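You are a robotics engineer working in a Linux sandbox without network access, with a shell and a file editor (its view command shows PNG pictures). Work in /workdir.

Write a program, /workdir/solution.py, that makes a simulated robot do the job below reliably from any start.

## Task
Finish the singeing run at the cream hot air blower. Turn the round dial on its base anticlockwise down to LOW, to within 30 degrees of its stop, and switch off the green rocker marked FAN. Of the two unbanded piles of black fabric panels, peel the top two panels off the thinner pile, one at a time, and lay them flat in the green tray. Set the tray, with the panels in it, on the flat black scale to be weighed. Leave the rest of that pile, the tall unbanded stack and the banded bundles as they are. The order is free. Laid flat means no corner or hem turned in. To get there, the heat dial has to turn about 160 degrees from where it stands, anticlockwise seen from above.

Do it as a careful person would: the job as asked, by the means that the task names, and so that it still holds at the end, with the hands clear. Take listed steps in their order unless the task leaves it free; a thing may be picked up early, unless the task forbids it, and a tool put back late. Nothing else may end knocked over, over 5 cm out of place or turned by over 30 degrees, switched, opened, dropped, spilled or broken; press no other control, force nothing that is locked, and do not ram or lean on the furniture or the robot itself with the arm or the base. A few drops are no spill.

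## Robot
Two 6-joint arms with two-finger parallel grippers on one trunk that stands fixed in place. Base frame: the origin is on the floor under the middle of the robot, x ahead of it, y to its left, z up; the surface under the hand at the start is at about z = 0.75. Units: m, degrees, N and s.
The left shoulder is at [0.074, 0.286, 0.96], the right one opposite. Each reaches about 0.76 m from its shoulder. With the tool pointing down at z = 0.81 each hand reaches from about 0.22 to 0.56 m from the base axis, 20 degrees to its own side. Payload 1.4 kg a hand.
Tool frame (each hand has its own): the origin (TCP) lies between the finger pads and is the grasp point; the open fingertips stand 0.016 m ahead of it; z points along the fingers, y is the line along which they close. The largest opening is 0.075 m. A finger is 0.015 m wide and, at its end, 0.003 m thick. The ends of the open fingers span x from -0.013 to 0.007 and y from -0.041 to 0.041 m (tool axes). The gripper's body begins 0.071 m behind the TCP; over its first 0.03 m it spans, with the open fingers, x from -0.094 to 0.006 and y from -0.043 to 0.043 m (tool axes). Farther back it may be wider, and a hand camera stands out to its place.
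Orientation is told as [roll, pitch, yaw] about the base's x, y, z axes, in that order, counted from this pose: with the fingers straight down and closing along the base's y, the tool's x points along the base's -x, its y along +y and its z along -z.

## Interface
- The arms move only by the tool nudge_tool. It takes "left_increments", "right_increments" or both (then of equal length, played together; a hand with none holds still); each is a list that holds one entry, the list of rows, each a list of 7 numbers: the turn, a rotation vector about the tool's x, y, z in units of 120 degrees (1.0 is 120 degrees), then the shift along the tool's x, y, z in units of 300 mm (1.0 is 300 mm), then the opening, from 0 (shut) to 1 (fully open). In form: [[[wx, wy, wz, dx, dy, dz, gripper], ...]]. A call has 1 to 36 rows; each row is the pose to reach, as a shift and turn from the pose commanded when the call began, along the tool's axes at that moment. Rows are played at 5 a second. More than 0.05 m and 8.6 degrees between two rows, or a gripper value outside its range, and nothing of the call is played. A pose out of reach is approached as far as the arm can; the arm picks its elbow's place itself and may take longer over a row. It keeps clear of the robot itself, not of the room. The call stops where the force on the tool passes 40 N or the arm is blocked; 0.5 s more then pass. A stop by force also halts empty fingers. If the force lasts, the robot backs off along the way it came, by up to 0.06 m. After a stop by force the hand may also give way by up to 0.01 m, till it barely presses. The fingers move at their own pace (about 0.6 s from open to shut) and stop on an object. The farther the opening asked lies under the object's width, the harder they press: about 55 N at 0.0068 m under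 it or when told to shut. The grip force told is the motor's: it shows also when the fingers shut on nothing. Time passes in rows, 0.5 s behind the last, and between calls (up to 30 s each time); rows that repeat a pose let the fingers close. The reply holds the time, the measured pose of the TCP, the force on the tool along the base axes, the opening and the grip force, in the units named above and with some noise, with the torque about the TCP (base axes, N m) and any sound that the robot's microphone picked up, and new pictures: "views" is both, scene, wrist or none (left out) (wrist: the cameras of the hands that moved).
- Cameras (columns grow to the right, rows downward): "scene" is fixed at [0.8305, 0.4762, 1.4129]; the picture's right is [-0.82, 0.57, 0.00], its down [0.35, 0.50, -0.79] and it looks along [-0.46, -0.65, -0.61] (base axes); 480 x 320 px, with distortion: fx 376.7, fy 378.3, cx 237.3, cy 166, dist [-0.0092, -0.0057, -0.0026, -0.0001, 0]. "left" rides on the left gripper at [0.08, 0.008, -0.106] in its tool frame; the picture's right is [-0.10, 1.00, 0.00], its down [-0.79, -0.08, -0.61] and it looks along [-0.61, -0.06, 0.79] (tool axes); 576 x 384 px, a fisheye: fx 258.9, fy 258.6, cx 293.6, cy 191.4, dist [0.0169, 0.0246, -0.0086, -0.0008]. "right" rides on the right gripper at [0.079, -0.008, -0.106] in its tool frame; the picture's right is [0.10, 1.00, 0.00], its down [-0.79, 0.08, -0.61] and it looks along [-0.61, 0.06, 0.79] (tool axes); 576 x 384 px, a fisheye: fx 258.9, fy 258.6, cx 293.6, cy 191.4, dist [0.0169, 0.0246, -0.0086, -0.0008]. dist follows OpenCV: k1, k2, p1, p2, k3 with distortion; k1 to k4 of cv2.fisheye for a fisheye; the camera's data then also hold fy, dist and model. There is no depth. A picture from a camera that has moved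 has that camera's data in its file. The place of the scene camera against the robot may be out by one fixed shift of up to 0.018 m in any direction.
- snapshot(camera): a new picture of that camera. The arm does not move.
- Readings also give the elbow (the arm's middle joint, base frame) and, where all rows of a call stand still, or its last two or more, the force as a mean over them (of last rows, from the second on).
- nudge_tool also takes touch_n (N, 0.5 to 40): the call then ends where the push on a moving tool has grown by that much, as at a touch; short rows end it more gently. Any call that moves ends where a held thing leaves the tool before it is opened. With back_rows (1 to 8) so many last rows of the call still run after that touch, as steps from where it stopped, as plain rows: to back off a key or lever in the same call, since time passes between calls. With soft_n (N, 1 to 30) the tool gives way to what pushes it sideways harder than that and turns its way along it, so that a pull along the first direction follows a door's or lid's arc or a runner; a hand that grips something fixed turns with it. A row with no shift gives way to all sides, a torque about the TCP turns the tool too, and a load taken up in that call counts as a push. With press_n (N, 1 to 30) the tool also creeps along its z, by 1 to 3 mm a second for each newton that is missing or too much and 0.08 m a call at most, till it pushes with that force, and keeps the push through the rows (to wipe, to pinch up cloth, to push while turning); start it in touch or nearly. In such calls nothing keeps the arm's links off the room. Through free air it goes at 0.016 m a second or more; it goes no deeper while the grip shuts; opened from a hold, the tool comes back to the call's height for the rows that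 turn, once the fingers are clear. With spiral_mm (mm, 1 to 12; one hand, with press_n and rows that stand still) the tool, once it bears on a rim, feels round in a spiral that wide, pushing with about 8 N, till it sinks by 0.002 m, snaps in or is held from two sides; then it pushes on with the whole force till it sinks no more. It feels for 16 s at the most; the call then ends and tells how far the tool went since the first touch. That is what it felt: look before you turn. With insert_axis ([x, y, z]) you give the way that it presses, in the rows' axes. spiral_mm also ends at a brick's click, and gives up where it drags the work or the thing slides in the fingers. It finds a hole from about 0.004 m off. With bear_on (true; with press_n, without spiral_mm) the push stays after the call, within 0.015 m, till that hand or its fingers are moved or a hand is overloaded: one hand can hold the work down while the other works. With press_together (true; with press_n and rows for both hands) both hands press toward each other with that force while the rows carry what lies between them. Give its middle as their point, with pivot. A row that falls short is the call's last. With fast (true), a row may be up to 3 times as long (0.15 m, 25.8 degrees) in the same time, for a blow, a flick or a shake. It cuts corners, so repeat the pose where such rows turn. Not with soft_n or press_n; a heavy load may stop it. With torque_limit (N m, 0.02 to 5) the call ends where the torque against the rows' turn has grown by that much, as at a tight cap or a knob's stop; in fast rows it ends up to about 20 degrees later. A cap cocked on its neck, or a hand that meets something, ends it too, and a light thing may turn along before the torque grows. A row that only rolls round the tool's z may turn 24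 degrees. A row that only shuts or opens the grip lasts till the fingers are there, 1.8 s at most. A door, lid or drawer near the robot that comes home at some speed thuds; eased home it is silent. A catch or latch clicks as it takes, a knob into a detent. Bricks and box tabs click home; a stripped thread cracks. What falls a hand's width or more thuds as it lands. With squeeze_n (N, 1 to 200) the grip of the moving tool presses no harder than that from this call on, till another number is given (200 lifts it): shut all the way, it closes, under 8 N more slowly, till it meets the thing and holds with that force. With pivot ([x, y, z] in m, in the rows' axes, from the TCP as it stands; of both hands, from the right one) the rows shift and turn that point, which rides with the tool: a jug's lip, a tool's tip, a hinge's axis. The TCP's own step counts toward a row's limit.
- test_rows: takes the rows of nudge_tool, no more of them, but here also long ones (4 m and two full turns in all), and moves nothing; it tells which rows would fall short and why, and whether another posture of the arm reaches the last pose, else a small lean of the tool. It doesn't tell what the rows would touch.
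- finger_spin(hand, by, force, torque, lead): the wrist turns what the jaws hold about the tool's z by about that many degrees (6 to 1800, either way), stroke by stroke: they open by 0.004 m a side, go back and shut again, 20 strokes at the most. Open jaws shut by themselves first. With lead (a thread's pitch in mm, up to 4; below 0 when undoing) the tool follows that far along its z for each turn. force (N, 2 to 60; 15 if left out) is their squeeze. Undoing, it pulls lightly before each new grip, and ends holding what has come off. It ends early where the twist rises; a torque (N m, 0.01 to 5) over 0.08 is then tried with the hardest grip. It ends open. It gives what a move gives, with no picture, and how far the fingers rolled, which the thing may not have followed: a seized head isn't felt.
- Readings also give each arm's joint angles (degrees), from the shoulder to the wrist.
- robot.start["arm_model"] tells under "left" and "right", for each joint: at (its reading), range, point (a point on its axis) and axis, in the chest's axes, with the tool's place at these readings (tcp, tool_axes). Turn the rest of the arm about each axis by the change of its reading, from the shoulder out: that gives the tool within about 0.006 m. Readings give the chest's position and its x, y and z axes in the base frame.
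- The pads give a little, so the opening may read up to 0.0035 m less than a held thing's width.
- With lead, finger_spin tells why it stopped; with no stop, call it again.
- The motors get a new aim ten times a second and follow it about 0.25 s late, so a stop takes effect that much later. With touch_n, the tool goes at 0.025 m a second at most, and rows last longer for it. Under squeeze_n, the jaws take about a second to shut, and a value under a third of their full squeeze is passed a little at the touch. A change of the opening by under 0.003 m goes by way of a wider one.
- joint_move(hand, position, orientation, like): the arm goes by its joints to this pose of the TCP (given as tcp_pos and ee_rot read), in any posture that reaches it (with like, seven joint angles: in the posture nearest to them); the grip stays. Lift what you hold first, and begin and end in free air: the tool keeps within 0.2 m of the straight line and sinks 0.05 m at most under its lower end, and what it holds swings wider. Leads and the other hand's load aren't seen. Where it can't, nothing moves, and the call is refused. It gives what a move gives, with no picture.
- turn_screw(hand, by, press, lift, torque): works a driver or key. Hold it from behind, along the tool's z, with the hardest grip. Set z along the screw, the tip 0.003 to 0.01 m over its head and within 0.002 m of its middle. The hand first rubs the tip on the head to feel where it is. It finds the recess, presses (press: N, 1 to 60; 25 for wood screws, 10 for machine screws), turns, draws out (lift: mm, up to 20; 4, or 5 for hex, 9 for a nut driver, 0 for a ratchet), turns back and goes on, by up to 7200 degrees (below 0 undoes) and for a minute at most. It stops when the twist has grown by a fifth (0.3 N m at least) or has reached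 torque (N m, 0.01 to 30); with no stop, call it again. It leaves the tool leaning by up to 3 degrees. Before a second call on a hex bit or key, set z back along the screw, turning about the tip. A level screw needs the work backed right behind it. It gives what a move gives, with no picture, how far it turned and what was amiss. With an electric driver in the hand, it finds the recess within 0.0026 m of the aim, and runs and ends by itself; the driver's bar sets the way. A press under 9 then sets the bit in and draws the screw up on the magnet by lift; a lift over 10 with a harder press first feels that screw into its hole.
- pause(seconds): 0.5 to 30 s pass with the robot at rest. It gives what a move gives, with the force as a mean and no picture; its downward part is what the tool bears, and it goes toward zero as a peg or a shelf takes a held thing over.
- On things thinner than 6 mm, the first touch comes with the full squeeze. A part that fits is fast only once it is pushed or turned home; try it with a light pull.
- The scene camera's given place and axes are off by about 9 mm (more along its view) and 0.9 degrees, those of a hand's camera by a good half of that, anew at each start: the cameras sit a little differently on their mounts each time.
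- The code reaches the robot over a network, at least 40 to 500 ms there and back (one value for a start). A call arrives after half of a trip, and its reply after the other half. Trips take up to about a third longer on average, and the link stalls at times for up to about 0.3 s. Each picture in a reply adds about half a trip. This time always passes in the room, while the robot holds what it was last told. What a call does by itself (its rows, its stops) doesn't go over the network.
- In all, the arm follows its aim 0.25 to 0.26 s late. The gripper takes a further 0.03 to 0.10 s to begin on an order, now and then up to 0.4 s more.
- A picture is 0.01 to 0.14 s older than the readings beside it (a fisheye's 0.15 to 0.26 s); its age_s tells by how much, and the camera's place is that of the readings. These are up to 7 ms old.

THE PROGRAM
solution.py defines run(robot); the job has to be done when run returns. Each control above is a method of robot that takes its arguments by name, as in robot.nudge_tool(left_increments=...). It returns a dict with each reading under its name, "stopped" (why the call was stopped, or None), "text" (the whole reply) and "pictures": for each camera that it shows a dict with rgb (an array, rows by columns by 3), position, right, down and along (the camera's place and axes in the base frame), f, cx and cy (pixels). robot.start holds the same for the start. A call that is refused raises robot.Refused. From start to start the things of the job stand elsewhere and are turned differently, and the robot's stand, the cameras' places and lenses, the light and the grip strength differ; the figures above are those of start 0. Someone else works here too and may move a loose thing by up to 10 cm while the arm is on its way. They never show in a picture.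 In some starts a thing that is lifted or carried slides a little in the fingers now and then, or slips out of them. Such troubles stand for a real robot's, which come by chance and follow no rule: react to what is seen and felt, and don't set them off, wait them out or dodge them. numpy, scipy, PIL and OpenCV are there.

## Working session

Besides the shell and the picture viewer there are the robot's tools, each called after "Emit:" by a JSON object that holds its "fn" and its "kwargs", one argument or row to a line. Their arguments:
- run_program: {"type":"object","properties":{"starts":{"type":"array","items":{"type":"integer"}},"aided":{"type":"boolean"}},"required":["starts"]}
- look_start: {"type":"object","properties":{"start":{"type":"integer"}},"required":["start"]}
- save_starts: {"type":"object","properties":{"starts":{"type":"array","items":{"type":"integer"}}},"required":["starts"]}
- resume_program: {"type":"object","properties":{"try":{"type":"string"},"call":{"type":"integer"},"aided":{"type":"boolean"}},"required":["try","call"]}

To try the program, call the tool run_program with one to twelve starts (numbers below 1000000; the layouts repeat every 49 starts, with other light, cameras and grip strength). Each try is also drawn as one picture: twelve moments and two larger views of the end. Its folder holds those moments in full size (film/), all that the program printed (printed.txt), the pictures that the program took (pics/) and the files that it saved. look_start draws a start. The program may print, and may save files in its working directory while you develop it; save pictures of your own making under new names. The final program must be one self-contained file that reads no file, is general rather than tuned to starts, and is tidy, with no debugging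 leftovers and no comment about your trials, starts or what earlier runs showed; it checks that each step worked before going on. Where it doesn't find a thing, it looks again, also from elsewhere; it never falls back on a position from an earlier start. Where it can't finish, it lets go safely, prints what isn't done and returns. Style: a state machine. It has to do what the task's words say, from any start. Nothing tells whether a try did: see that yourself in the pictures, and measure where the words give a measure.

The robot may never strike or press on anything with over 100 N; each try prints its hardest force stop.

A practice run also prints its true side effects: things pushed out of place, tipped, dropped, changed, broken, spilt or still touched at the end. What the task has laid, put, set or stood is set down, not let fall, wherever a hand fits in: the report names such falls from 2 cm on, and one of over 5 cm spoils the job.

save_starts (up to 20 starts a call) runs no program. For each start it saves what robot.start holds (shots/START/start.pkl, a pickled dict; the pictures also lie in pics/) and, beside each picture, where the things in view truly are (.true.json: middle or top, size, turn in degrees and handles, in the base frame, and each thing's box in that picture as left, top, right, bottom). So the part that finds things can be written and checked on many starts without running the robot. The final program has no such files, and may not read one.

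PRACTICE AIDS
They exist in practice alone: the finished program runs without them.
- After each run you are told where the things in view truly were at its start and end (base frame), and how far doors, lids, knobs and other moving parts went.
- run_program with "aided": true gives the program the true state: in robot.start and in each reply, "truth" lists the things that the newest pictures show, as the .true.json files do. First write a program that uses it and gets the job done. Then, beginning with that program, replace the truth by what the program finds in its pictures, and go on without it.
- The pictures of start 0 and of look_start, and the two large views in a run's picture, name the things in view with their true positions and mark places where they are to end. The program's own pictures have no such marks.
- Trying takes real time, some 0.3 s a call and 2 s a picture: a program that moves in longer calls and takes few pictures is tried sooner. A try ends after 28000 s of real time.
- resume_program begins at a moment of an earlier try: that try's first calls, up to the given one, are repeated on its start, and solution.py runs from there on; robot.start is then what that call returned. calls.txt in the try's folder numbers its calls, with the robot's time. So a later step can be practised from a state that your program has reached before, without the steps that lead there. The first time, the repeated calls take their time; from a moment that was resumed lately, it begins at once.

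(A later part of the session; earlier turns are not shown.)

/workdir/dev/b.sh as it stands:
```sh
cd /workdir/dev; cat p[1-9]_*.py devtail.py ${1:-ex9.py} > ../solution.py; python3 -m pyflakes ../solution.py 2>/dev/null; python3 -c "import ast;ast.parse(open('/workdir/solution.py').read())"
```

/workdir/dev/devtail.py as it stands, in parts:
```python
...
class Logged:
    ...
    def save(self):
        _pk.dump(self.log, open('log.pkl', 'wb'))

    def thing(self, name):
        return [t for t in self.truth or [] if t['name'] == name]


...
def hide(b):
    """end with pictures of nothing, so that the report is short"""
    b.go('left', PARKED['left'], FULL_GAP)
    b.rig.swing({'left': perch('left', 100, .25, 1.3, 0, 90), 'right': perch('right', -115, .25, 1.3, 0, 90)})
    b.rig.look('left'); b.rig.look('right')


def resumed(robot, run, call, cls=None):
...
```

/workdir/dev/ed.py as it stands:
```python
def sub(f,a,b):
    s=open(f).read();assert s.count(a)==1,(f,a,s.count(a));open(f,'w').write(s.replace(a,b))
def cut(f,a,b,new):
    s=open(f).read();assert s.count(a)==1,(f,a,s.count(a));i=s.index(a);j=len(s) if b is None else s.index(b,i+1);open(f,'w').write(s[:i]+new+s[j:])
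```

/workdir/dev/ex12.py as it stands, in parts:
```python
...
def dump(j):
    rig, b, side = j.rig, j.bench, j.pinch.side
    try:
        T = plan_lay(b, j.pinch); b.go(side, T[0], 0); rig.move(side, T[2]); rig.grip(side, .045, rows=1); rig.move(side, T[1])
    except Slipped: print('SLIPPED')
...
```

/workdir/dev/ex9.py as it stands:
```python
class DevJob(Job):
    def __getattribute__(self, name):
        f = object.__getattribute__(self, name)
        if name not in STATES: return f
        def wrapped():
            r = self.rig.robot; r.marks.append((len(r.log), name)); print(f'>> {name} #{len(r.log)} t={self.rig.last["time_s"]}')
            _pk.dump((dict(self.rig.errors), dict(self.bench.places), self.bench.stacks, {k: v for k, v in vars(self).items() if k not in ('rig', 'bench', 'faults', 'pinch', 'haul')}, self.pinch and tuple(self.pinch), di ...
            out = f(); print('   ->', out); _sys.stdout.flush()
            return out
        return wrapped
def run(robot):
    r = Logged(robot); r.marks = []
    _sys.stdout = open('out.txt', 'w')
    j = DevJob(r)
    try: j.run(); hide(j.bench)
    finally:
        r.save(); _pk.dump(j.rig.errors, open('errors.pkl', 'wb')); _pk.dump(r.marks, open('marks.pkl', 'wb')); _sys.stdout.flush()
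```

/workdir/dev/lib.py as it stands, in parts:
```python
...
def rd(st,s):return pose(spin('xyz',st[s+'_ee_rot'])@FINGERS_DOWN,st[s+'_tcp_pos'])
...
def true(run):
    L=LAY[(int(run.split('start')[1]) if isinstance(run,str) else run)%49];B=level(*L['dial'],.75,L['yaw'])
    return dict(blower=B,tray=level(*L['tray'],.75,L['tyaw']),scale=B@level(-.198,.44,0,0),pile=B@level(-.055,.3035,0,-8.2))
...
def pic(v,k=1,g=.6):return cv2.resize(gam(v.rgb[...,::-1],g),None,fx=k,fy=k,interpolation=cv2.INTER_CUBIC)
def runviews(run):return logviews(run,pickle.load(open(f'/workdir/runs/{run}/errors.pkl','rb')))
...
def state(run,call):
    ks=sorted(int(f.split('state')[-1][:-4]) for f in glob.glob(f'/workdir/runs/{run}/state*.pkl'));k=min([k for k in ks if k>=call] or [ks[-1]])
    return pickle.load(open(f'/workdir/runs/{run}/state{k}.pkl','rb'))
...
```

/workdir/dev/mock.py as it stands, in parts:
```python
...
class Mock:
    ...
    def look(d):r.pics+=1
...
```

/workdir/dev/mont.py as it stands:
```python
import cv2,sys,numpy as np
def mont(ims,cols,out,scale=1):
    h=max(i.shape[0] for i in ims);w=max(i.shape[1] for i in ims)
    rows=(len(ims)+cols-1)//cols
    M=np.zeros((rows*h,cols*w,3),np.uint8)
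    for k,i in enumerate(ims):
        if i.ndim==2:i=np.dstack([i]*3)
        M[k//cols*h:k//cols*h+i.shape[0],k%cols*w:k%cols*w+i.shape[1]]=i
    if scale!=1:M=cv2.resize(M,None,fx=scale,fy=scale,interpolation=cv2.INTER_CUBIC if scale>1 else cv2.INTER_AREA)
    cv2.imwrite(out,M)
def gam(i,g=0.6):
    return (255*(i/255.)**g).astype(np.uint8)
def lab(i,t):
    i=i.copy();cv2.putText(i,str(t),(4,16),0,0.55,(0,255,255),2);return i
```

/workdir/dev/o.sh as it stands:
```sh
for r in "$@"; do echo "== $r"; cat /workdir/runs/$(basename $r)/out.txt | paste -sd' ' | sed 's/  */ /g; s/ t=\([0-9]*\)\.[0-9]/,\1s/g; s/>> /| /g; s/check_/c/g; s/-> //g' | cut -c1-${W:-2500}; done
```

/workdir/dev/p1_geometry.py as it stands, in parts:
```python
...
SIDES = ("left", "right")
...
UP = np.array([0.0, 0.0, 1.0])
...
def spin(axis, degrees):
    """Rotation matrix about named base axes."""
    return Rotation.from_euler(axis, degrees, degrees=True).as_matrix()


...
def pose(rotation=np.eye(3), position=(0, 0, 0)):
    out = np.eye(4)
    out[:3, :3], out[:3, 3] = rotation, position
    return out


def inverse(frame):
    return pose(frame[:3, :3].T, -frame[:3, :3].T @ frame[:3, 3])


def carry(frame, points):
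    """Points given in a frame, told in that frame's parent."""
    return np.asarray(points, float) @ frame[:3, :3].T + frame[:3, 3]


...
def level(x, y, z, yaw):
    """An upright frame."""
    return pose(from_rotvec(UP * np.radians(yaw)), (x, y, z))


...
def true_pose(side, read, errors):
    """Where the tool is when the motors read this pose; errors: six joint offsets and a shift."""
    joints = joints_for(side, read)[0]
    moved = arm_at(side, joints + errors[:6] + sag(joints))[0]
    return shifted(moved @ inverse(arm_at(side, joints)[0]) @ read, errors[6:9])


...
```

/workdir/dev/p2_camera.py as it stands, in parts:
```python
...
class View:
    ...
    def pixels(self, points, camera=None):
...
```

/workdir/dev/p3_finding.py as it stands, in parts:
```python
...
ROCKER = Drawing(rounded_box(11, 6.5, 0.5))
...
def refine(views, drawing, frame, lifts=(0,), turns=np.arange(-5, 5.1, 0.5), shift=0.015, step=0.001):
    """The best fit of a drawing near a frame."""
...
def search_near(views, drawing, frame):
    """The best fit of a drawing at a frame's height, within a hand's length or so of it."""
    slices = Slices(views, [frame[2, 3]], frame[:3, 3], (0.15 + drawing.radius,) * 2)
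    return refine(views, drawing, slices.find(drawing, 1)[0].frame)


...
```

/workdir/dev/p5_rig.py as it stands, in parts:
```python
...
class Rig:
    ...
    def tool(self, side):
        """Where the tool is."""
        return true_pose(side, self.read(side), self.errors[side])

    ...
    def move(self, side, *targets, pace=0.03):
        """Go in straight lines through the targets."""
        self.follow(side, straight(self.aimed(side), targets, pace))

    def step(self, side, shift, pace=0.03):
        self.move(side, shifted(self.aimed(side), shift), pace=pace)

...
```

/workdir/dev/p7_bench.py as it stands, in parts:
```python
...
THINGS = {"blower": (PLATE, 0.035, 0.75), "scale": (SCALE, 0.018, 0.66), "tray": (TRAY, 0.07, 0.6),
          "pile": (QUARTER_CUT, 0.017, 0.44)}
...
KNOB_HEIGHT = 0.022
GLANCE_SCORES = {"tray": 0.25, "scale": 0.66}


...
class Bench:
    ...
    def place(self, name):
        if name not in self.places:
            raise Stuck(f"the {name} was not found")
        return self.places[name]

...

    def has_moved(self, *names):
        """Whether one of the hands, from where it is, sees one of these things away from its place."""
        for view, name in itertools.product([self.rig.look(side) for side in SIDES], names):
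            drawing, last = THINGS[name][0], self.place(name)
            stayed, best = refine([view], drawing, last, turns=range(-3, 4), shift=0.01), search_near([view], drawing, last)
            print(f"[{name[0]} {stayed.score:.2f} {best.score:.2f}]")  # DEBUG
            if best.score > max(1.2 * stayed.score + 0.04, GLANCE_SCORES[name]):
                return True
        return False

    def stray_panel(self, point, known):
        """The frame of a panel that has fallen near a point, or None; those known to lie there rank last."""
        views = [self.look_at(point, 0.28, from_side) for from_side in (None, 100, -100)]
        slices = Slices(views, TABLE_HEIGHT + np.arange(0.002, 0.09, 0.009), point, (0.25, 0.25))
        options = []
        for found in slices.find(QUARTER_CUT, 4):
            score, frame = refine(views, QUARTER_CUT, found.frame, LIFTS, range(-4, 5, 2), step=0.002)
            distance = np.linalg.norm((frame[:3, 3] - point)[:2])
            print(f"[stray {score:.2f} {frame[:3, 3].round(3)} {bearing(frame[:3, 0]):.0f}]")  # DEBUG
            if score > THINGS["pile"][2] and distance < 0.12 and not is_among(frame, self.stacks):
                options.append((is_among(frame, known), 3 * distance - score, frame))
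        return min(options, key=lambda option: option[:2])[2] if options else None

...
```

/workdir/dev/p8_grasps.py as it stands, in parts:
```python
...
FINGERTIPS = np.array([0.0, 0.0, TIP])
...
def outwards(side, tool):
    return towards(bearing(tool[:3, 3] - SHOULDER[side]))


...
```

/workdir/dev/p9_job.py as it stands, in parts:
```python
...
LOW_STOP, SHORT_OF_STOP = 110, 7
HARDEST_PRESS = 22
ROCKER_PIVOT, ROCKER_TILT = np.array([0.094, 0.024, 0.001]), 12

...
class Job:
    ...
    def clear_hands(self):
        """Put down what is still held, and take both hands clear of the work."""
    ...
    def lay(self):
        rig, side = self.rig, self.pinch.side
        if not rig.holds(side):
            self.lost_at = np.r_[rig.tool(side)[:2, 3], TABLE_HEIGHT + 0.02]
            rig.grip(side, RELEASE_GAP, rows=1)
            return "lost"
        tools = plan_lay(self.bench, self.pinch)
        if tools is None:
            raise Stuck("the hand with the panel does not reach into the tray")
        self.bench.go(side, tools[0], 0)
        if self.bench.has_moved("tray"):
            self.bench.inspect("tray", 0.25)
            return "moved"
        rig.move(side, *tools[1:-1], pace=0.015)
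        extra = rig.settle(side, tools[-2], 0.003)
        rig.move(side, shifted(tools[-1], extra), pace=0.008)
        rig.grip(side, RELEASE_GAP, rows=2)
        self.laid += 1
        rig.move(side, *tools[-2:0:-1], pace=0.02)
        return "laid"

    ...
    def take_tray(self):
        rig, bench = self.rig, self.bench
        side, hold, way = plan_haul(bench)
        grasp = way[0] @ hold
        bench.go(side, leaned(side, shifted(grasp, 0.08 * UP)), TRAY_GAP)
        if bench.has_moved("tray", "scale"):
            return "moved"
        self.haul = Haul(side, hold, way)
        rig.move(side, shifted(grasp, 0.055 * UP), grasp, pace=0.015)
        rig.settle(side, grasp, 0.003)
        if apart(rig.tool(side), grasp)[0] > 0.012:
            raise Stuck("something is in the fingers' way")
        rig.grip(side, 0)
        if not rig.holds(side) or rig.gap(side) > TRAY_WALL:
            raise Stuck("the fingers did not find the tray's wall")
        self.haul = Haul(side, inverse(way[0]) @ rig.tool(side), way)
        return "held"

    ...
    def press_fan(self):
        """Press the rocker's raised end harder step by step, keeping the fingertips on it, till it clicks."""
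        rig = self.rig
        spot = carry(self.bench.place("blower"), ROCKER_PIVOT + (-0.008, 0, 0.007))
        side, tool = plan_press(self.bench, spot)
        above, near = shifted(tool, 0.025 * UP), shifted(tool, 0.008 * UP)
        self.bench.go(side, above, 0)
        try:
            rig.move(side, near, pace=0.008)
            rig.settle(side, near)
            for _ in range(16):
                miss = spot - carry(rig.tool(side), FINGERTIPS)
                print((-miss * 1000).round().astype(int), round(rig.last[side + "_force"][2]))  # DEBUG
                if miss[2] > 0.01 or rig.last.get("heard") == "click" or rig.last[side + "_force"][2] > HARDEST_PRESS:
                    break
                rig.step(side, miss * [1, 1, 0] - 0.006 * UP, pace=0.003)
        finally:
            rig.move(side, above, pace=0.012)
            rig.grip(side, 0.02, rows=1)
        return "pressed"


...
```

```bash
cd /workdir/dev; cat > oo.sh <<'E'
for r in "$@"; do echo -n "== $r "; W=9000 bash o.sh $r | tail -1 | sed 's/,[0-9]*s / /g; s/\[stray 0.[0-3][^]]*\][^]]*\]//g; s/\[stray[^]]*0.82[^]]*\][^]]*\]//g; s/.*| survey #1 found//; s/  */ /g' | cut -c1-${C:-2600}; done
E
bash oo.sh 032_start140 | sed 's/| ctray.*//'; bash oo.sh 032_start142
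```

```text
== 032_start140  | cpanels #46 in tray 0 0.0 too few | peel #50 [w59 F5 g13.0] [eased 12.3] [eased 12.3] DROP at [0.6011 0.076 0.8346] 0.012 held | lay #72 [t 0.44 0.46] [t 0.42 0.46] laid | cpanels #86 in tray 1 0.0 too few | peel #89 [w53 F7 g0.0] [w53 F6 g3.2] DROP at [0.5412 0.0847 0.972 ] 0.0 held | lay #106 lost | fetch_stray #107 [stray 0.68 [ 0.422 -0.029 0.755] 3] [stray 0.49 [0.647 0.056 0.765] -2] [w60 F6 g0.0] [w60 F7 g4.5] [eased 2.8] held | lay #133 [t 0.31 0.31] [t 0.42 0.47] laid | cpanels #143 in tray 2 0.14 crooked | straighten #149 [w57 F7 g3.6] held | lay #157 [t 0.25 0.33] [t 0.43 0.47] laid | cpanels #168 in tray 2 0.17 crooked | straighten #171 [w60 F8 g5.1] [eased 4.6] [eased 5.1] [eased 4.8] [eased 4.8] missed | cpanels #189 in tray 2 0.13 crooked | straighten #192 [w53 F6 g4.7] [eased 1.7] held | lay #207 [t 0.57 0.57] [t 0.44 0.48] laid | cpanels #219 in tray 2 0.1 flat 
== 032_start142  | cpanels #46 in tray 0 0.0 too few | peel #50 [w59 F6 g2.8] held | lay #64 SHIFT tray [t 0.16 0.57] moved | lay #73 [t 0.46 0.45] [t 0.53 0.53] laid | cpanels #86 in tray 1 0.02 too few | peel #90 [w57 F7 g3.0] held | lay #102 [t 0.45 0.47] [t 0.51 0.50] laid | cpanels #112 in tray 1 0.01 flat | ctray #116 off | take_tray #123 SHIFT tray [t 0.25 0.53] moved | ctray #128 off | take_tray #136 SHIFT scale [t 0.49 0.52] [s 0.00 0.06] [t 0.49 0.51] [s 0.10 0.29] held | carry_tray #145 [0] [0] [0] [0] [0] [0] [0] [0] [0] [0] there | set_tray_down #182 down | ctray #185 [display 0.25] Trouble in ctray: the scale is not where it was | ctray #206 [display 0.26] Trouble in ctray: the scale is not where it was | ctray #227 [display 0.26] Trouble in ctray: the scale is not where it was | ctray #248 [display 0.25] Trouble in ctray: the scale is not where it was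 | ctray #269 [display 0.26] Trouble in ctray: the scale is not where it was Not done: setting the tray on the scale. | cdial #291 [dial 171] high | turn_dial #294 turned | cdial #323 [dial 4] low | cfan #326 [fan 0.81 0.58] on | press_fan #329 [0 0 8] 2 [0 0 3] 3 [-1 0 -1] 3 [-1 0 -2] 8 [-1 -1 -2] 11 [ 0 0 -3] 13 [-1 0 -3] 16 [ 0 0 -4] 20 # 339 {'stopped': 'stopped in row 3 (right hand): the force on the tool passed its limit at 40 N (the readings are from after the stop); the commanded pose is now the measured one', 'heard': 'click'} Trouble in press_fan: stopped in row 3 (right hand): the force on the tool passed its limit at 40 N (the readings are from after the stop); the commanded pose is now the measured one | cfan #343 [fan 0.58 0.83] off
```

```bash
cd /workdir/dev; cat > t39.py <<'E'
from lib import *
for run in sorted(os.path.basename(r) for a in sys.argv[1:] for r in glob.glob('/workdir/runs/'+a)):
    try:L=pickle.load(open(f'/workdir/runs/{run}/log.pkl','rb'));M=pickle.load(open(f'/workdir/runs/{run}/marks.pkl','rb'));E=pickle.load(open(f'/workdir/runs/{run}/errors.pkl','rb'))
    except Exception:continue
    for (c,n),(c2,_) in zip(M,M[1:]):
        if n!='press_fan':continue
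        s=[d for d in SIDES if d+'_increments' in L[c2-1][1]][0];B=true(run)['blower']@level(0,0,.035,0);Bp=state(run,c-1)[1]['blower']
        ks=[k for k in range(c,c2) if L[k][2].get('heard')=='click'];k=(ks[0] if ks else c2-3)-1
        T=inverse(B)@true_pose(s,rd(L[k][2],s),E[s])
        print(run[:3]+run[9:],s[0],'plate err',((inverse(B)@Bp)[:3,3]*1000).round(),'tip',((carry(T,FINGERTIPS)-ROCKER_PIVOT)*1000).round(),'z',T[:3,2].round(2),'x',T[:3,0].round(2),'F',round(L[k][2][s+'_force'][2]),round(L[k+1][2][s+'_force'][2]),len(ks))
E
python3 t39.py '028*' '03*'; python3 - <<'E'
import pickle
L=pickle.load(open('/workdir/runs/032_start142/log.pkl','rb'))
print([t for t in L[328][2]['truth'] if t['name']=='fan switch'])
E
```

```text
028101 r plate err [-1. -3.  2.] tip [-10.  -3.  16.] z [ 0.7  -0.32 -0.64] x [ 0.25  0.95 -0.2 ] F 0 0 0
028101 r plate err [-1. -6.  2.] tip [-9. -5. 17.] z [ 0.81 -0.14 -0.58] x [-0.43 -0.8  -0.41] F 1 1 0
028101 r plate err [-0. -5.  0.] tip [-10.  -4.  15.] z [ 0.69 -0.32 -0.65] x [ 0.25  0.95 -0.2 ] F 2 0 1
028103 r plate err [-5. -0.  2.] tip [-13.  -0.  16.] z [ 0.81 -0.14 -0.57] x [-0.43 -0.8  -0.41] F 1 -1 0
028103 r plate err [-4. -2.  2.] tip [-12.  -2.  17.] z [ 0.69 -0.32 -0.64] x [ 0.26  0.95 -0.2 ] F -2 0 0
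028103 r plate err [-4. -3.  0.] tip [-14.  -3.  11.] z [ 0.8  -0.15 -0.58] x [-0.44 -0.8  -0.4 ] F -2 -1 0
028103 r plate err [-3. -1.  0.] tip [-10.  -2.  15.] z [ 0.81 -0.14 -0.57] x [-0.43 -0.8  -0.41] F 1 2 1
028105 r plate err [-0.  4.  0.] tip [-9.  4. 14.] z [ 0.62 -0.35 -0.7 ] x [-0.64 -0.74 -0.2 ] F 2 1 1
028106 r plate err [-1. -2.  2.] tip [-8. -2. 16.] z [ 0.7  -0.32 -0.64] x [-0.66 -0.64 -0.4 ] F 1 2 1
028109 r plate err [-3.  2.  0.] tip [-12.   1.  15.] z [ 0.7  -0.32 -0.64] x [ 0.26  0.95 -0.2 ] F -1 0 0
028109 r plate err [-3. -2.  2.] tip [-10.  -2.  16.] z [ 0.59 -0.41 -0.7 ] x [-0.7  -0.68 -0.19] F 0 1 1
028110 r plate err [-4.  2.  2.] tip [-12.   2.  16.] z [ 0.62 -0.35 -0.7 ] x [-0.64 -0.74 -0.19] F 1 2 1
028112 r plate err [-6. -6.  2.] tip [-14.  -6.  17.] z [ 0.59 -0.41 -0.7 ] x [-0.7  -0.68 -0.2 ] F 1 1 1
0289 r plate err [-0.  6. -2.] tip [-9.  6. 12.] z [ 0.69 -0.32 -0.64] x [ 0.26  0.95 -0.2 ] F 1 0 1
030140 r plate err [-2.  1.  0.] tip [-7.  2.  6.] z [ 0.77 -0.31 -0.56] x [ 0.28  0.95 -0.13] F 2 2 1
030141 l plate err [-1.  1.  2.] tip [-5. -1.  7.] z [ 0.64 -0.52 -0.56] x [ 0.51  0.84 -0.2 ] F 0 0 1
031140 r plate err [-3.  1.  0.] tip [-7.  1.  5.] z [ 0.76 -0.31 -0.57] x [ 0.27  0.95 -0.15] F 3 4 1
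031143 r plate err [-0.  1.  0.] tip [-6.  2.  7.] z [ 0.76 -0.31 -0.57] x [ 0.28  0.95 -0.14] F 3 6 1
032140 r plate err [-4.  1.  2.] tip [-7.  1.  6.] z [ 0.76 -0.31 -0.57] x [ 0.28  0.95 -0.14] F 2 2 1
032142 r plate err [-3. -1.  2.] tip [-11.  -1.   5.] z [ 0.7  -0.35 -0.62] x [ 0.28  0.93 -0.22] F 20 0 1
[{'name': 'fan switch', 'centre': [0.662, -0.216, 0.788], 'handles': [[0.671, -0.216, 0.791]], 'moves': 'turns', 'axis': [0.0, 1.0, 0.0], 'pivot': [0.662, -0.216, 0.786], 'now': 12.0, 'shut_open': [-12.0, 12.0]}]
```

```bash
cd /workdir/dev; cat ex9.py > exx.py; cat >> exx.py <<'E'
def run(robot):
    r, j = resumed(robot, '032_start142', 328, DevJob); rig = j.rig; step = rig.step
    def step2(s, *a, **k):
        step(s, *a, **k)
        if k: r.snapshot(camera=s); print('fan', r.thing('fan switch')[0]['now'])
    rig.step = step2
    try: j.press_fan(); j.clear_hands(); hide(j.bench)
    finally: r.save(); _pk.dump(r.marks, open('marks.pkl', 'wb'))
E
bash b.sh exx.py
```

```text
(no output)
```

Emit:
{"fn": "resume_program", "kwargs": {
  "try": "032_start142",
  "call": 328,
  "aided": true
}}

```text
start 142: the program ran to its end; ended at 636 s after 27 calls; force stops 0; side effects: none; picture: runs/033_start142/film.png
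truly, at the start (base frame, m): heat dial middle [0.568, -0.24, 0.797], turned to 60.0 degrees (shut -110.0, open 110.0); black quarter panel middle [0.599, 0.052, 0.767], its own corners [[0.519, 0.105, 0.767], [0.507, 0.022, 0.767], [0.678, 0.001, 0.767], [0.659, 0.066, 0.767]], 100% lying open; done tray top [0.377, -0.121, 0.754], turned 88.0 degrees; black quarter panel middle [0.602, 0.051, 0.765], its own corners [[0.518, 0.096, 0.765], [0.514, 0.012, 0.765], [0.687, 0.008, 0.765], [0.661, 0.071, 0.765]], 100% lying open; green tray middle [0.377, -0.121, 0.785], turned 88.0 degrees; kitchen scale pan top [0.388, 0.2, 0.768], turned -90.0 degrees; fan switch middle [0.662, -0.216, 0.788], turned to 12.0 degrees (shut -12.0, open 12.0); kitchen scale tare button middle [0.284, 0.145, 0.769], slid to -0.0 (shut 0.0, open 0.002); kitchen scale middle [0.37, 0.2, 0.759], turned -90.0 degrees; bag of panels middle [0.406, -0.779, 0.785]; black quarter panel middle [0.6, 0.05, 0.762], its own corners [[0.517, 0.098, 0.762], [0.51, 0.014, 0.762], [0.683, 0.004, 0.762], [0.659, 0.068, 0.762]], 100% lying open; black quarter panel middle [0.6, 0.05, 0.758], its own corners [[0.518, 0.099, 0.758], [0.51, 0.015, 0.758], [0.683, 0.003, 0.758], [0.66, 0.068, 0.758]], 100% lying open; black quarter panel middle [0.602, 0.05, 0.76], its own corners [[0.521, 0.101, 0.76], [0.511, 0.018, 0.76], [0.683, 0.001, 0.76], [0.662, 0.065, 0.76]], 100% lying open; black quarter panel middle [0.602, 0.051, 0.756], its own corners [[0.521, 0.101, 0.756], [0.511, 0.018, 0.756], [0.684, 0.002, 0.756], [0.662, 0.067, 0.756]], 100% lying open; black quarter panel middle [0.602, 0.05, 0.755], its own corners [[0.52, 0.099, 0.754], [0.512, 0.016, 0.755], [0.684, 0.003, 0.754], [0.662, 0.067,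 0.755]], 100% lying open; black quarter panel middle [0.6, 0.05, 0.751], its own corners [[0.519, 0.1, 0.751], [0.509, 0.017, 0.751], [0.682, 0.001, 0.751], [0.66, 0.065, 0.751]], 100% lying open
truly, at the end (base frame, m): heat dial middle [0.568, -0.24, 0.797], turned to -106.2 degrees (shut -110.0, open 110.0); black quarter panel middle [0.404, 0.255, 0.773], its own corners [[0.446, 0.339, 0.773], [0.362, 0.342, 0.773], [0.365, 0.169, 0.773], [0.427, 0.198, 0.773]], 100% lying open; done tray top [0.393, 0.255, 0.772], turned 90.0 degrees; black quarter panel middle [0.405, 0.255, 0.775], its own corners [[0.448, 0.339, 0.775], [0.364, 0.34, 0.775], [0.365, 0.17, 0.775], [0.427, 0.197, 0.775]], 100% lying open; green tray middle [0.393, 0.255, 0.803], turned 90.0 degrees; kitchen scale pan top [0.388, 0.2, 0.768], turned -90.0 degrees; fan switch middle [0.662, -0.216, 0.788], turned to -12.0 degrees (shut -12.0, open 12.0)
truly, parts that move: heat dial turns from -110 (shut) to 110 (open) degrees: 60 at the start, -106.2 to 60 on the way, -106.2 at the end; fan switch turns from -12 (shut) to 12 (open) degrees: 12 at the start, -12 to 12 on the way, -12 at the end; kitchen scale tare button slides from 0 (shut) to 2 (open) mm: -0 at the start, -0 to -0 on the way, -0 at the end; blower head turns from -12 (shut) to 20 (open) degrees: 0.1 at the start, 0.1 to 0.1 on the way, 0.1 at the end; heater switch turns from -12 (shut) to 12 (open) degrees: -12 at the start, -12 to -12 on the way, -12 at the end
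```

```bash
cd /workdir/dev; bash o.sh 033_start142; python3 - <<'E'
from lib import *
run='033_start142';V=runviews(run)[:-2];Bp=state('032_start142',328)[1]['blower'];ims=[]
for v in V[:1]+V[-3:]:
    T=true_pose(v.side,v.read,pickle.load(open(f'/workdir/runs/{run}/errors.pkl','rb'))[v.side]);k=5
    im=pic(v,k);c=v.pixels(carry(T,FINGERTIPS))*k;cv2.circle(im,np.int32(c+2),3,(0,0,255),-1)
    F=Bp@pose(spin('y',12),ROCKER_PIVOT)@level(0,0,.0055,0);cv2.polylines(im,[np.int32(v.pixels(carry(F,ROCKER.outline))*k+2)],True,(0,255,255))
    x,y=np.int32(c);ims.append(im[y-150:y+150,x-150:x+150].copy())
mont(ims,4,'/workdir/view/a.png',1)
E
```

```text
== 033_start142
| press_fan #1,595s [0 0 8] 2 fan 12.0 [0 0 4] 2 fan 11.9 [-1 0 -1] 4 fan 12.0 [-1 0 -1] 5 fan 12.0 [ 0 -1 -2] 8 fan 12.0 [ 0 -1 -2] 13 fan 12.0 [ 0 -1 -3] 15 # 17 {'heard': 'click'} fan -6.0 [11 3 -6] 7 # 19 {'heard': 'click'} pressed
```

View /workdir/view/a.png

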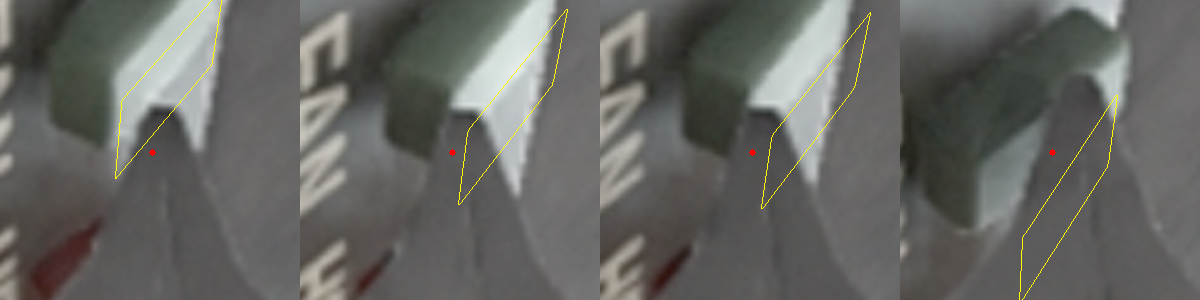

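```bash
cd /workdir/dev; python3 calls.py 033_start142 r 2 22 | cut -c1-70; python3 calls.py 032_start142 r 333 341 | cut -c1-70; grep -n "def press_fan" -A22 /workdir/runs/028_start101/solution.py | cut -c1-130; python3 - <<'E'
import pickle
for run in ('028_start101','028_start103'):
    M=pickle.load(open(f'/workdir/runs/{run}/marks.pkl','rb'));print([m for m in M if m[1]=='press_fan'])
E
```

```text
2 605s n3 [ 653.  -215.   808.7] l11 s48.0 [-2  1  2] g0.0/42   
3 606s n1 [ 652.  -218.1  803.5] l11 s48.2 [-1  0  3] g0.0/42   
4 606s n1 [ 651.2 -217.3  802.8] l11 s48.2 [0 0 2] g0.0/42   
5 608s n3 [ 651.3 -217.4  799. ] l11 s48.3 [0 0 2] g0.0/42   
7 609s n3 [ 650.3 -216.7  794.2] l11 s48.2 [-4 -2  4] g0.0/42   
9 611s n3 [ 650.4 -216.8  793.8] l11 s48.3 [-6 -2  5] g0.0/42   
11 613s n3 [ 650.7 -218.1  793.4] l11 s48.5 [-9  0  8] g0.0/42   
13 614s n3 [ 650.8 -217.8  792.8] l12 s48.7 [-14  -2  13] g0.0/43   
15 616s n3 [ 651.1 -217.9  792.2] l12 s49.0 [-20  -3  15] g0.0/42   
17 618s n3 [ 662.  -213.8  789.5] l11 s51.8 [-7 -1  7] g0.0/42   
19 620s n6 [ 648.3 -215.6  808.4] l12 s47.0 [-3  0 -2] g0.0/42   
20 621s n1 [ 647.9 -214.8  807.9] l12 s47.0 [1 0 0] g20.0/0   
21 627s n23 [ 295.2 -430.3 1064.1] l34 s-18.5 [ 1 -1  1] g20.0/0   
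333 610s n3 [ 650.4 -217.2  794. ] l11 s48.0 [-2  0  3] g0.0/42   
334 612s n3 [ 650.2 -217.   793.1] l11 s48.1 [-9 -1  8] g0.0/42   
335 613s n3 [ 650.4 -217.5  792.8] l11 s48.2 [-12  -1  11] g0.0/43   
336 614s n3 [ 650.7 -217.4  792.3] l12 s48.5 [-17  -2  13] g0.0/43   
337 616s n3 [ 650.5 -217.2  791.8] l12 s48.7 [-20  -2  16] g0.0/43   
338 617s n3 [ 650.8 -217.4  791.2] l13 s48.8 [-28  -3  20] g0.0/42   
339 618s n3 [ 647.4 -219.3  789.9] l14 s48.3 [2 2 0] g0.0/0  stopped i
340 619s n1 [ 647.7 -218.5  790.4] l14 s48.3 [-1  1  1] g0.0/0   
1449:    def press_fan(self):
1450-        """Press the rocker's raised near end, drawing the fingers towards the robot so they do not skid over it."""
1451-        rig = self.rig
1452-        side, tool = plan_press(self.bench, carry(self.bench.place("blower"), ROCKER_PIVOT + (-0.008, 0, 0.007)))
1453-        self.bench.go(side, shifted(tool, 0.025 * UP), 0)
1454-        back = -outwards(side, tool)
1455-        depth = 0.015 + 0.005 * self.visits["press_fan"]
1456-        try:
1457-            rig.move(side, shifted(tool, 0.008 * UP), pace=0.008)
1458-            touch = shifted(tool, rig.settle(side, shifted(tool, 0.008 * UP)))
1459-            rig.move(side, touch, *(shifted(touch, depth * (draw * back - UP)) for draw in (0.6, 1.2)), pace=0.004)
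1460-        finally:
1461-            rig.move(side, shifted(tool, 0.012 * back + 0.025 * UP), pace=0.012)
1462-            rig.grip(side, 0.02, rows=1)
1463-        return "pressed"
1464-
1465-
1466-def run(robot):
1467-    Job(robot).run()
1468-
1469-
1470-# ---- development only ----
1471-import pickle as _pk, sys as _sys
[(206, 'press_fan'), (218, 'press_fan'), (228, 'press_fan')]
[(209, 'press_fan'), (220, 'press_fan'), (235, 'press_fan'), (250, 'press_fan')]
```

```bash
cd /workdir/dev; python3 - <<'E'
from ed import *
cut('p9_job.py','''            for _ in range(16):
                miss = spot''','''        finally:
            rig.move(side, above''','''            for _ in range(16):
                miss, push = spot - carry(rig.tool(side), FINGERTIPS), rig.last[side + "_force"][2]
                print((-miss * 1000).round().astype(int), np.round(rig.last[side + "_force"][::2]).astype(int))  # DEBUG
                if rig.last.get("heard") == "click" or miss[2] > 0.01 or push > HARDEST_PRESS:
                    break
                sideways = -0.0045 * outwards(side, tool) if push > LIGHT_TOUCH else miss * [1, 1, 0]
                rig.step(side, sideways - 0.006 * UP, pace=0.003)
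''')
sub('p9_job.py','HARDEST_PRESS = 22\n','LIGHT_TOUCH, HARDEST_PRESS = 4.5, 16\n')
sub('p9_job.py','ROCKER_PIVOT + (-0.008, 0, 0.007)','ROCKER_PIVOT + (-0.0075, 0, 0.007)')
sub('p9_job.py','''        """Press the rocker's raised end harder step by step, keeping the fingertips on it, till it clicks."""''','''        """Press the rocker's raised end harder step by step, till it clicks.

        A soft arm that bears down also pushes outwards, so the aim is drawn in once the fingertips touch.
        """''')
E
sed -i 's/        if k: r.snapshot.*/        pass/' exx.py; bash b.sh exx.py
```

```text
(no output)
```

Emit:
{"fn": "resume_program", "kwargs": {
  "try": "032_start142",
  "call": 328
}}

```text
start 142: the program ran to its end; ended at 634 s after 20 calls; force stops 0; side effects: none; picture: runs/034_start142/film.png
truly, at the start (base frame, m): heat dial middle [0.568, -0.24, 0.797], turned to 60.0 degrees (shut -110.0, open 110.0); black quarter panel middle [0.599, 0.052, 0.767], its own corners [[0.519, 0.105, 0.767], [0.507, 0.022, 0.767], [0.678, 0.001, 0.767], [0.659, 0.066, 0.767]], 100% lying open; done tray top [0.377, -0.121, 0.754], turned 88.0 degrees; black quarter panel middle [0.602, 0.051, 0.765], its own corners [[0.518, 0.096, 0.765], [0.514, 0.012, 0.765], [0.687, 0.008, 0.765], [0.661, 0.071, 0.765]], 100% lying open; green tray middle [0.377, -0.121, 0.785], turned 88.0 degrees; kitchen scale pan top [0.388, 0.2, 0.768], turned -90.0 degrees; fan switch middle [0.662, -0.216, 0.788], turned to 12.0 degrees (shut -12.0, open 12.0); kitchen scale tare button middle [0.284, 0.145, 0.769], slid to -0.0 (shut 0.0, open 0.002); kitchen scale middle [0.37, 0.2, 0.759], turned -90.0 degrees; bag of panels middle [0.406,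 -0.779, 0.785]; black quarter panel middle [0.6, 0.05, 0.762], its own corners [[0.517, 0.098, 0.762], [0.51, 0.014, 0.762], [0.683, 0.004, 0.762], [0.659, 0.068, 0.762]], 100% lying open; black quarter panel middle [0.6, 0.05, 0.758], its own corners [[0.518, 0.099, 0.758], [0.51, 0.015, 0.758], [0.683, 0.003, 0.758], [0.66, 0.068, 0.758]], 100% lying open; black quarter panel middle [0.602, 0.05, 0.76], its own corners [[0.521, 0.101, 0.76], [0.511, 0.018, 0.76], [0.683, 0.001, 0.76], [0.662, 0.065, 0.76]], 100% lying open; black quarter panel middle [0.602, 0.051, 0.756], its own corners [[0.521, 0.101, 0.756], [0.511, 0.018, 0.756], [0.684, 0.002, 0.756], [0.662, 0.067, 0.756]], 100% lying open; black quarter panel middle [0.602, 0.05, 0.755], its own corners [[0.52, 0.099, 0.754], [0.512, 0.016, 0.755], [0.684, 0.003, 0.754], [0.662, 0.067, 0.755]], 100% lying open; black quarter panel middle [0.6, 0.05, 0.751], its own corners [[0.519, 0.1, 0.751], [0.509, 0.017, 0.751], [0.682, 0.001, 0.751], [0.66, 0.065, 0.751]], 100% lying open
truly, at the end (base frame, m): heat dial middle [0.568, -0.24, 0.797], turned to -106.2 degrees (shut -110.0, open 110.0); black quarter panel middle [0.404, 0.255, 0.773], its own corners [[0.446, 0.339, 0.773], [0.362, 0.342, 0.773], [0.365, 0.169, 0.773], [0.427, 0.198, 0.773]], 100% lying open; done tray top [0.393, 0.255, 0.772], turned 90.0 degrees; black quarter panel middle [0.405, 0.255, 0.775], its own corners [[0.448, 0.339, 0.775], [0.364, 0.34, 0.775], [0.365, 0.17, 0.775], [0.427, 0.197, 0.775]], 100% lying open; green tray middle [0.393, 0.255, 0.803], turned 90.0 degrees; kitchen scale pan top [0.388, 0.2, 0.768], turned -90.0 degrees; fan switch middle [0.661, -0.216, 0.788], turned to -12.0 degrees (shut -12.0, open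 12.0)
truly, parts that move: heat dial turns from -110 (shut) to 110 (open) degrees: 60 at the start, -106.2 to 60 on the way, -106.2 at the end; fan switch turns from -12 (shut) to 12 (open) degrees: 12 at the start, -12 to 12 on the way, -12 at the end; kitchen scale tare button slides from 0 (shut) to 2 (open) mm: -0 at the start, -0 to -0 on the way, -0 at the end; heater switch turns from -12 (shut) to 12 (open) degrees: -12 at the start, -12 to -12 on the way, -12 at the end
```

```bash
cd /workdir/dev; bash o.sh 034_start142
```

```text
== 034_start142
| press_fan #1,595s [1 0 8] [-1 2] [0 0 3] [-1 3] [ 1 0 -1] [-1 3] [ 3 1 -2] [-1 3] [ 4 1 -2] [0 4] [ 4 0 -3] [2 3] [ 4 0 -3] [2 3] [ 5 1 -4] [1 4] # 11 {'heard': 'click'} [ 2 1 -6] [2 3] pressed
```

```bash
cd /workdir/dev; python3 - <<'E'
import pickle,glob,numpy as np
seen=set()
for f in sorted(glob.glob('/workdir/runs/0[12]*start30/log.pkl')+glob.glob('/workdir/runs/028*/log.pkl')+glob.glob('/workdir/runs/032*/log.pkl')):
    L=pickle.load(open(f,'rb'));P=[]
    for n,kw,r in L:
        for t in r.get('truth') or []:
            if t['name']=='kitchen scale':P.append(t['centre']+[t['yaw']])
            if t['name'] in('kitchen scale','green tray','hot air blower') and t['name'] not in seen:seen.add(t['name']);print(t)
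    if P:print(f.split('/')[-2],np.ptp(P,axis=0).round(3),end='; ')
E
```

```text
{'name': 'green tray', 'centre': [0.378, 0.194, 0.785], 'size': [0.26, 0.17, 0.07], 'yaw': -24.0, 'tilt': 0, 'foot_top_z': [0.75, 0.82]}
{'name': 'kitchen scale', 'centre': [0.156, 0.438, 0.759], 'size': [0.17, 0.22, 0.018], 'yaw': -45.0, 'tilt': 0, 'foot_top_z': [0.75, 0.768]}
{'name': 'hot air blower', 'centre': [0.708, 0.258, 0.91], 'size': [0.293, 0.26, 0.32], 'yaw': -45.0, 'tilt': 0, 'foot_top_z': [0.75, 1.07]}
011_start30 [0. 0. 0. 0.]; 016_start30 [0. 0. 0. 0.]; 018_start30 [0. 0. 0. 0.]; 019_start30 [0. 0. 0. 0.]; 020_start30 [0. 0. 0. 0.]; 021_start30 [0. 0. 0. 0.]; 026_start30 [0. 0. 0. 0.]; 027_start30 [0. 0. 0. 0.]; 028_start101 [0. 0. 0. 0.]; 028_start103 [0. 0. 0. 0.]; 028_start105 [0. 0. 0. 0.]; 028_start106 [0. 0. 0. 0.]; 028_start109 [0. 0. 0. 0.]; 028_start110 [0. 0. 0. 0.]; 028_start112 [0. 0. 0. 0.]; 028_start9 [0. 0. 0. 0.]; 032_start140 [0. 0. 0. 0.]; 032_start142 [0. 0. 0. 0.]; 
```

```bash
cd /workdir/dev; python3 - <<'E'
from ed import *
cut('p7_bench.py','''    def has_moved(self''','''    def stray_panel''','''    def has_moved(self, name):
        """Whether one of the hands, from where it is, sees a thing away from its place."""
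        drawing, last = THINGS[name][0], self.place(name)
        for side in SIDES:
            views = [self.rig.look(side)]
            stayed, best = refine(views, drawing, last, turns=range(-3, 4), shift=0.01), search_near(views, drawing, last)
            print(f"[{name[0]} {stayed.score:.2f} {best.score:.2f}]")  # DEBUG
            if best.score > max(1.2 * stayed.score + 0.04, 0.25):
                return True
        return False

''')
sub('p7_bench.py','GLANCE_SCORES = {"tray": 0.25, "scale": 0.66}\n','')
sub('p9_job.py','has_moved("tray", "scale")','has_moved("tray")')
E
bash b.sh
```

```text
(no output)
```

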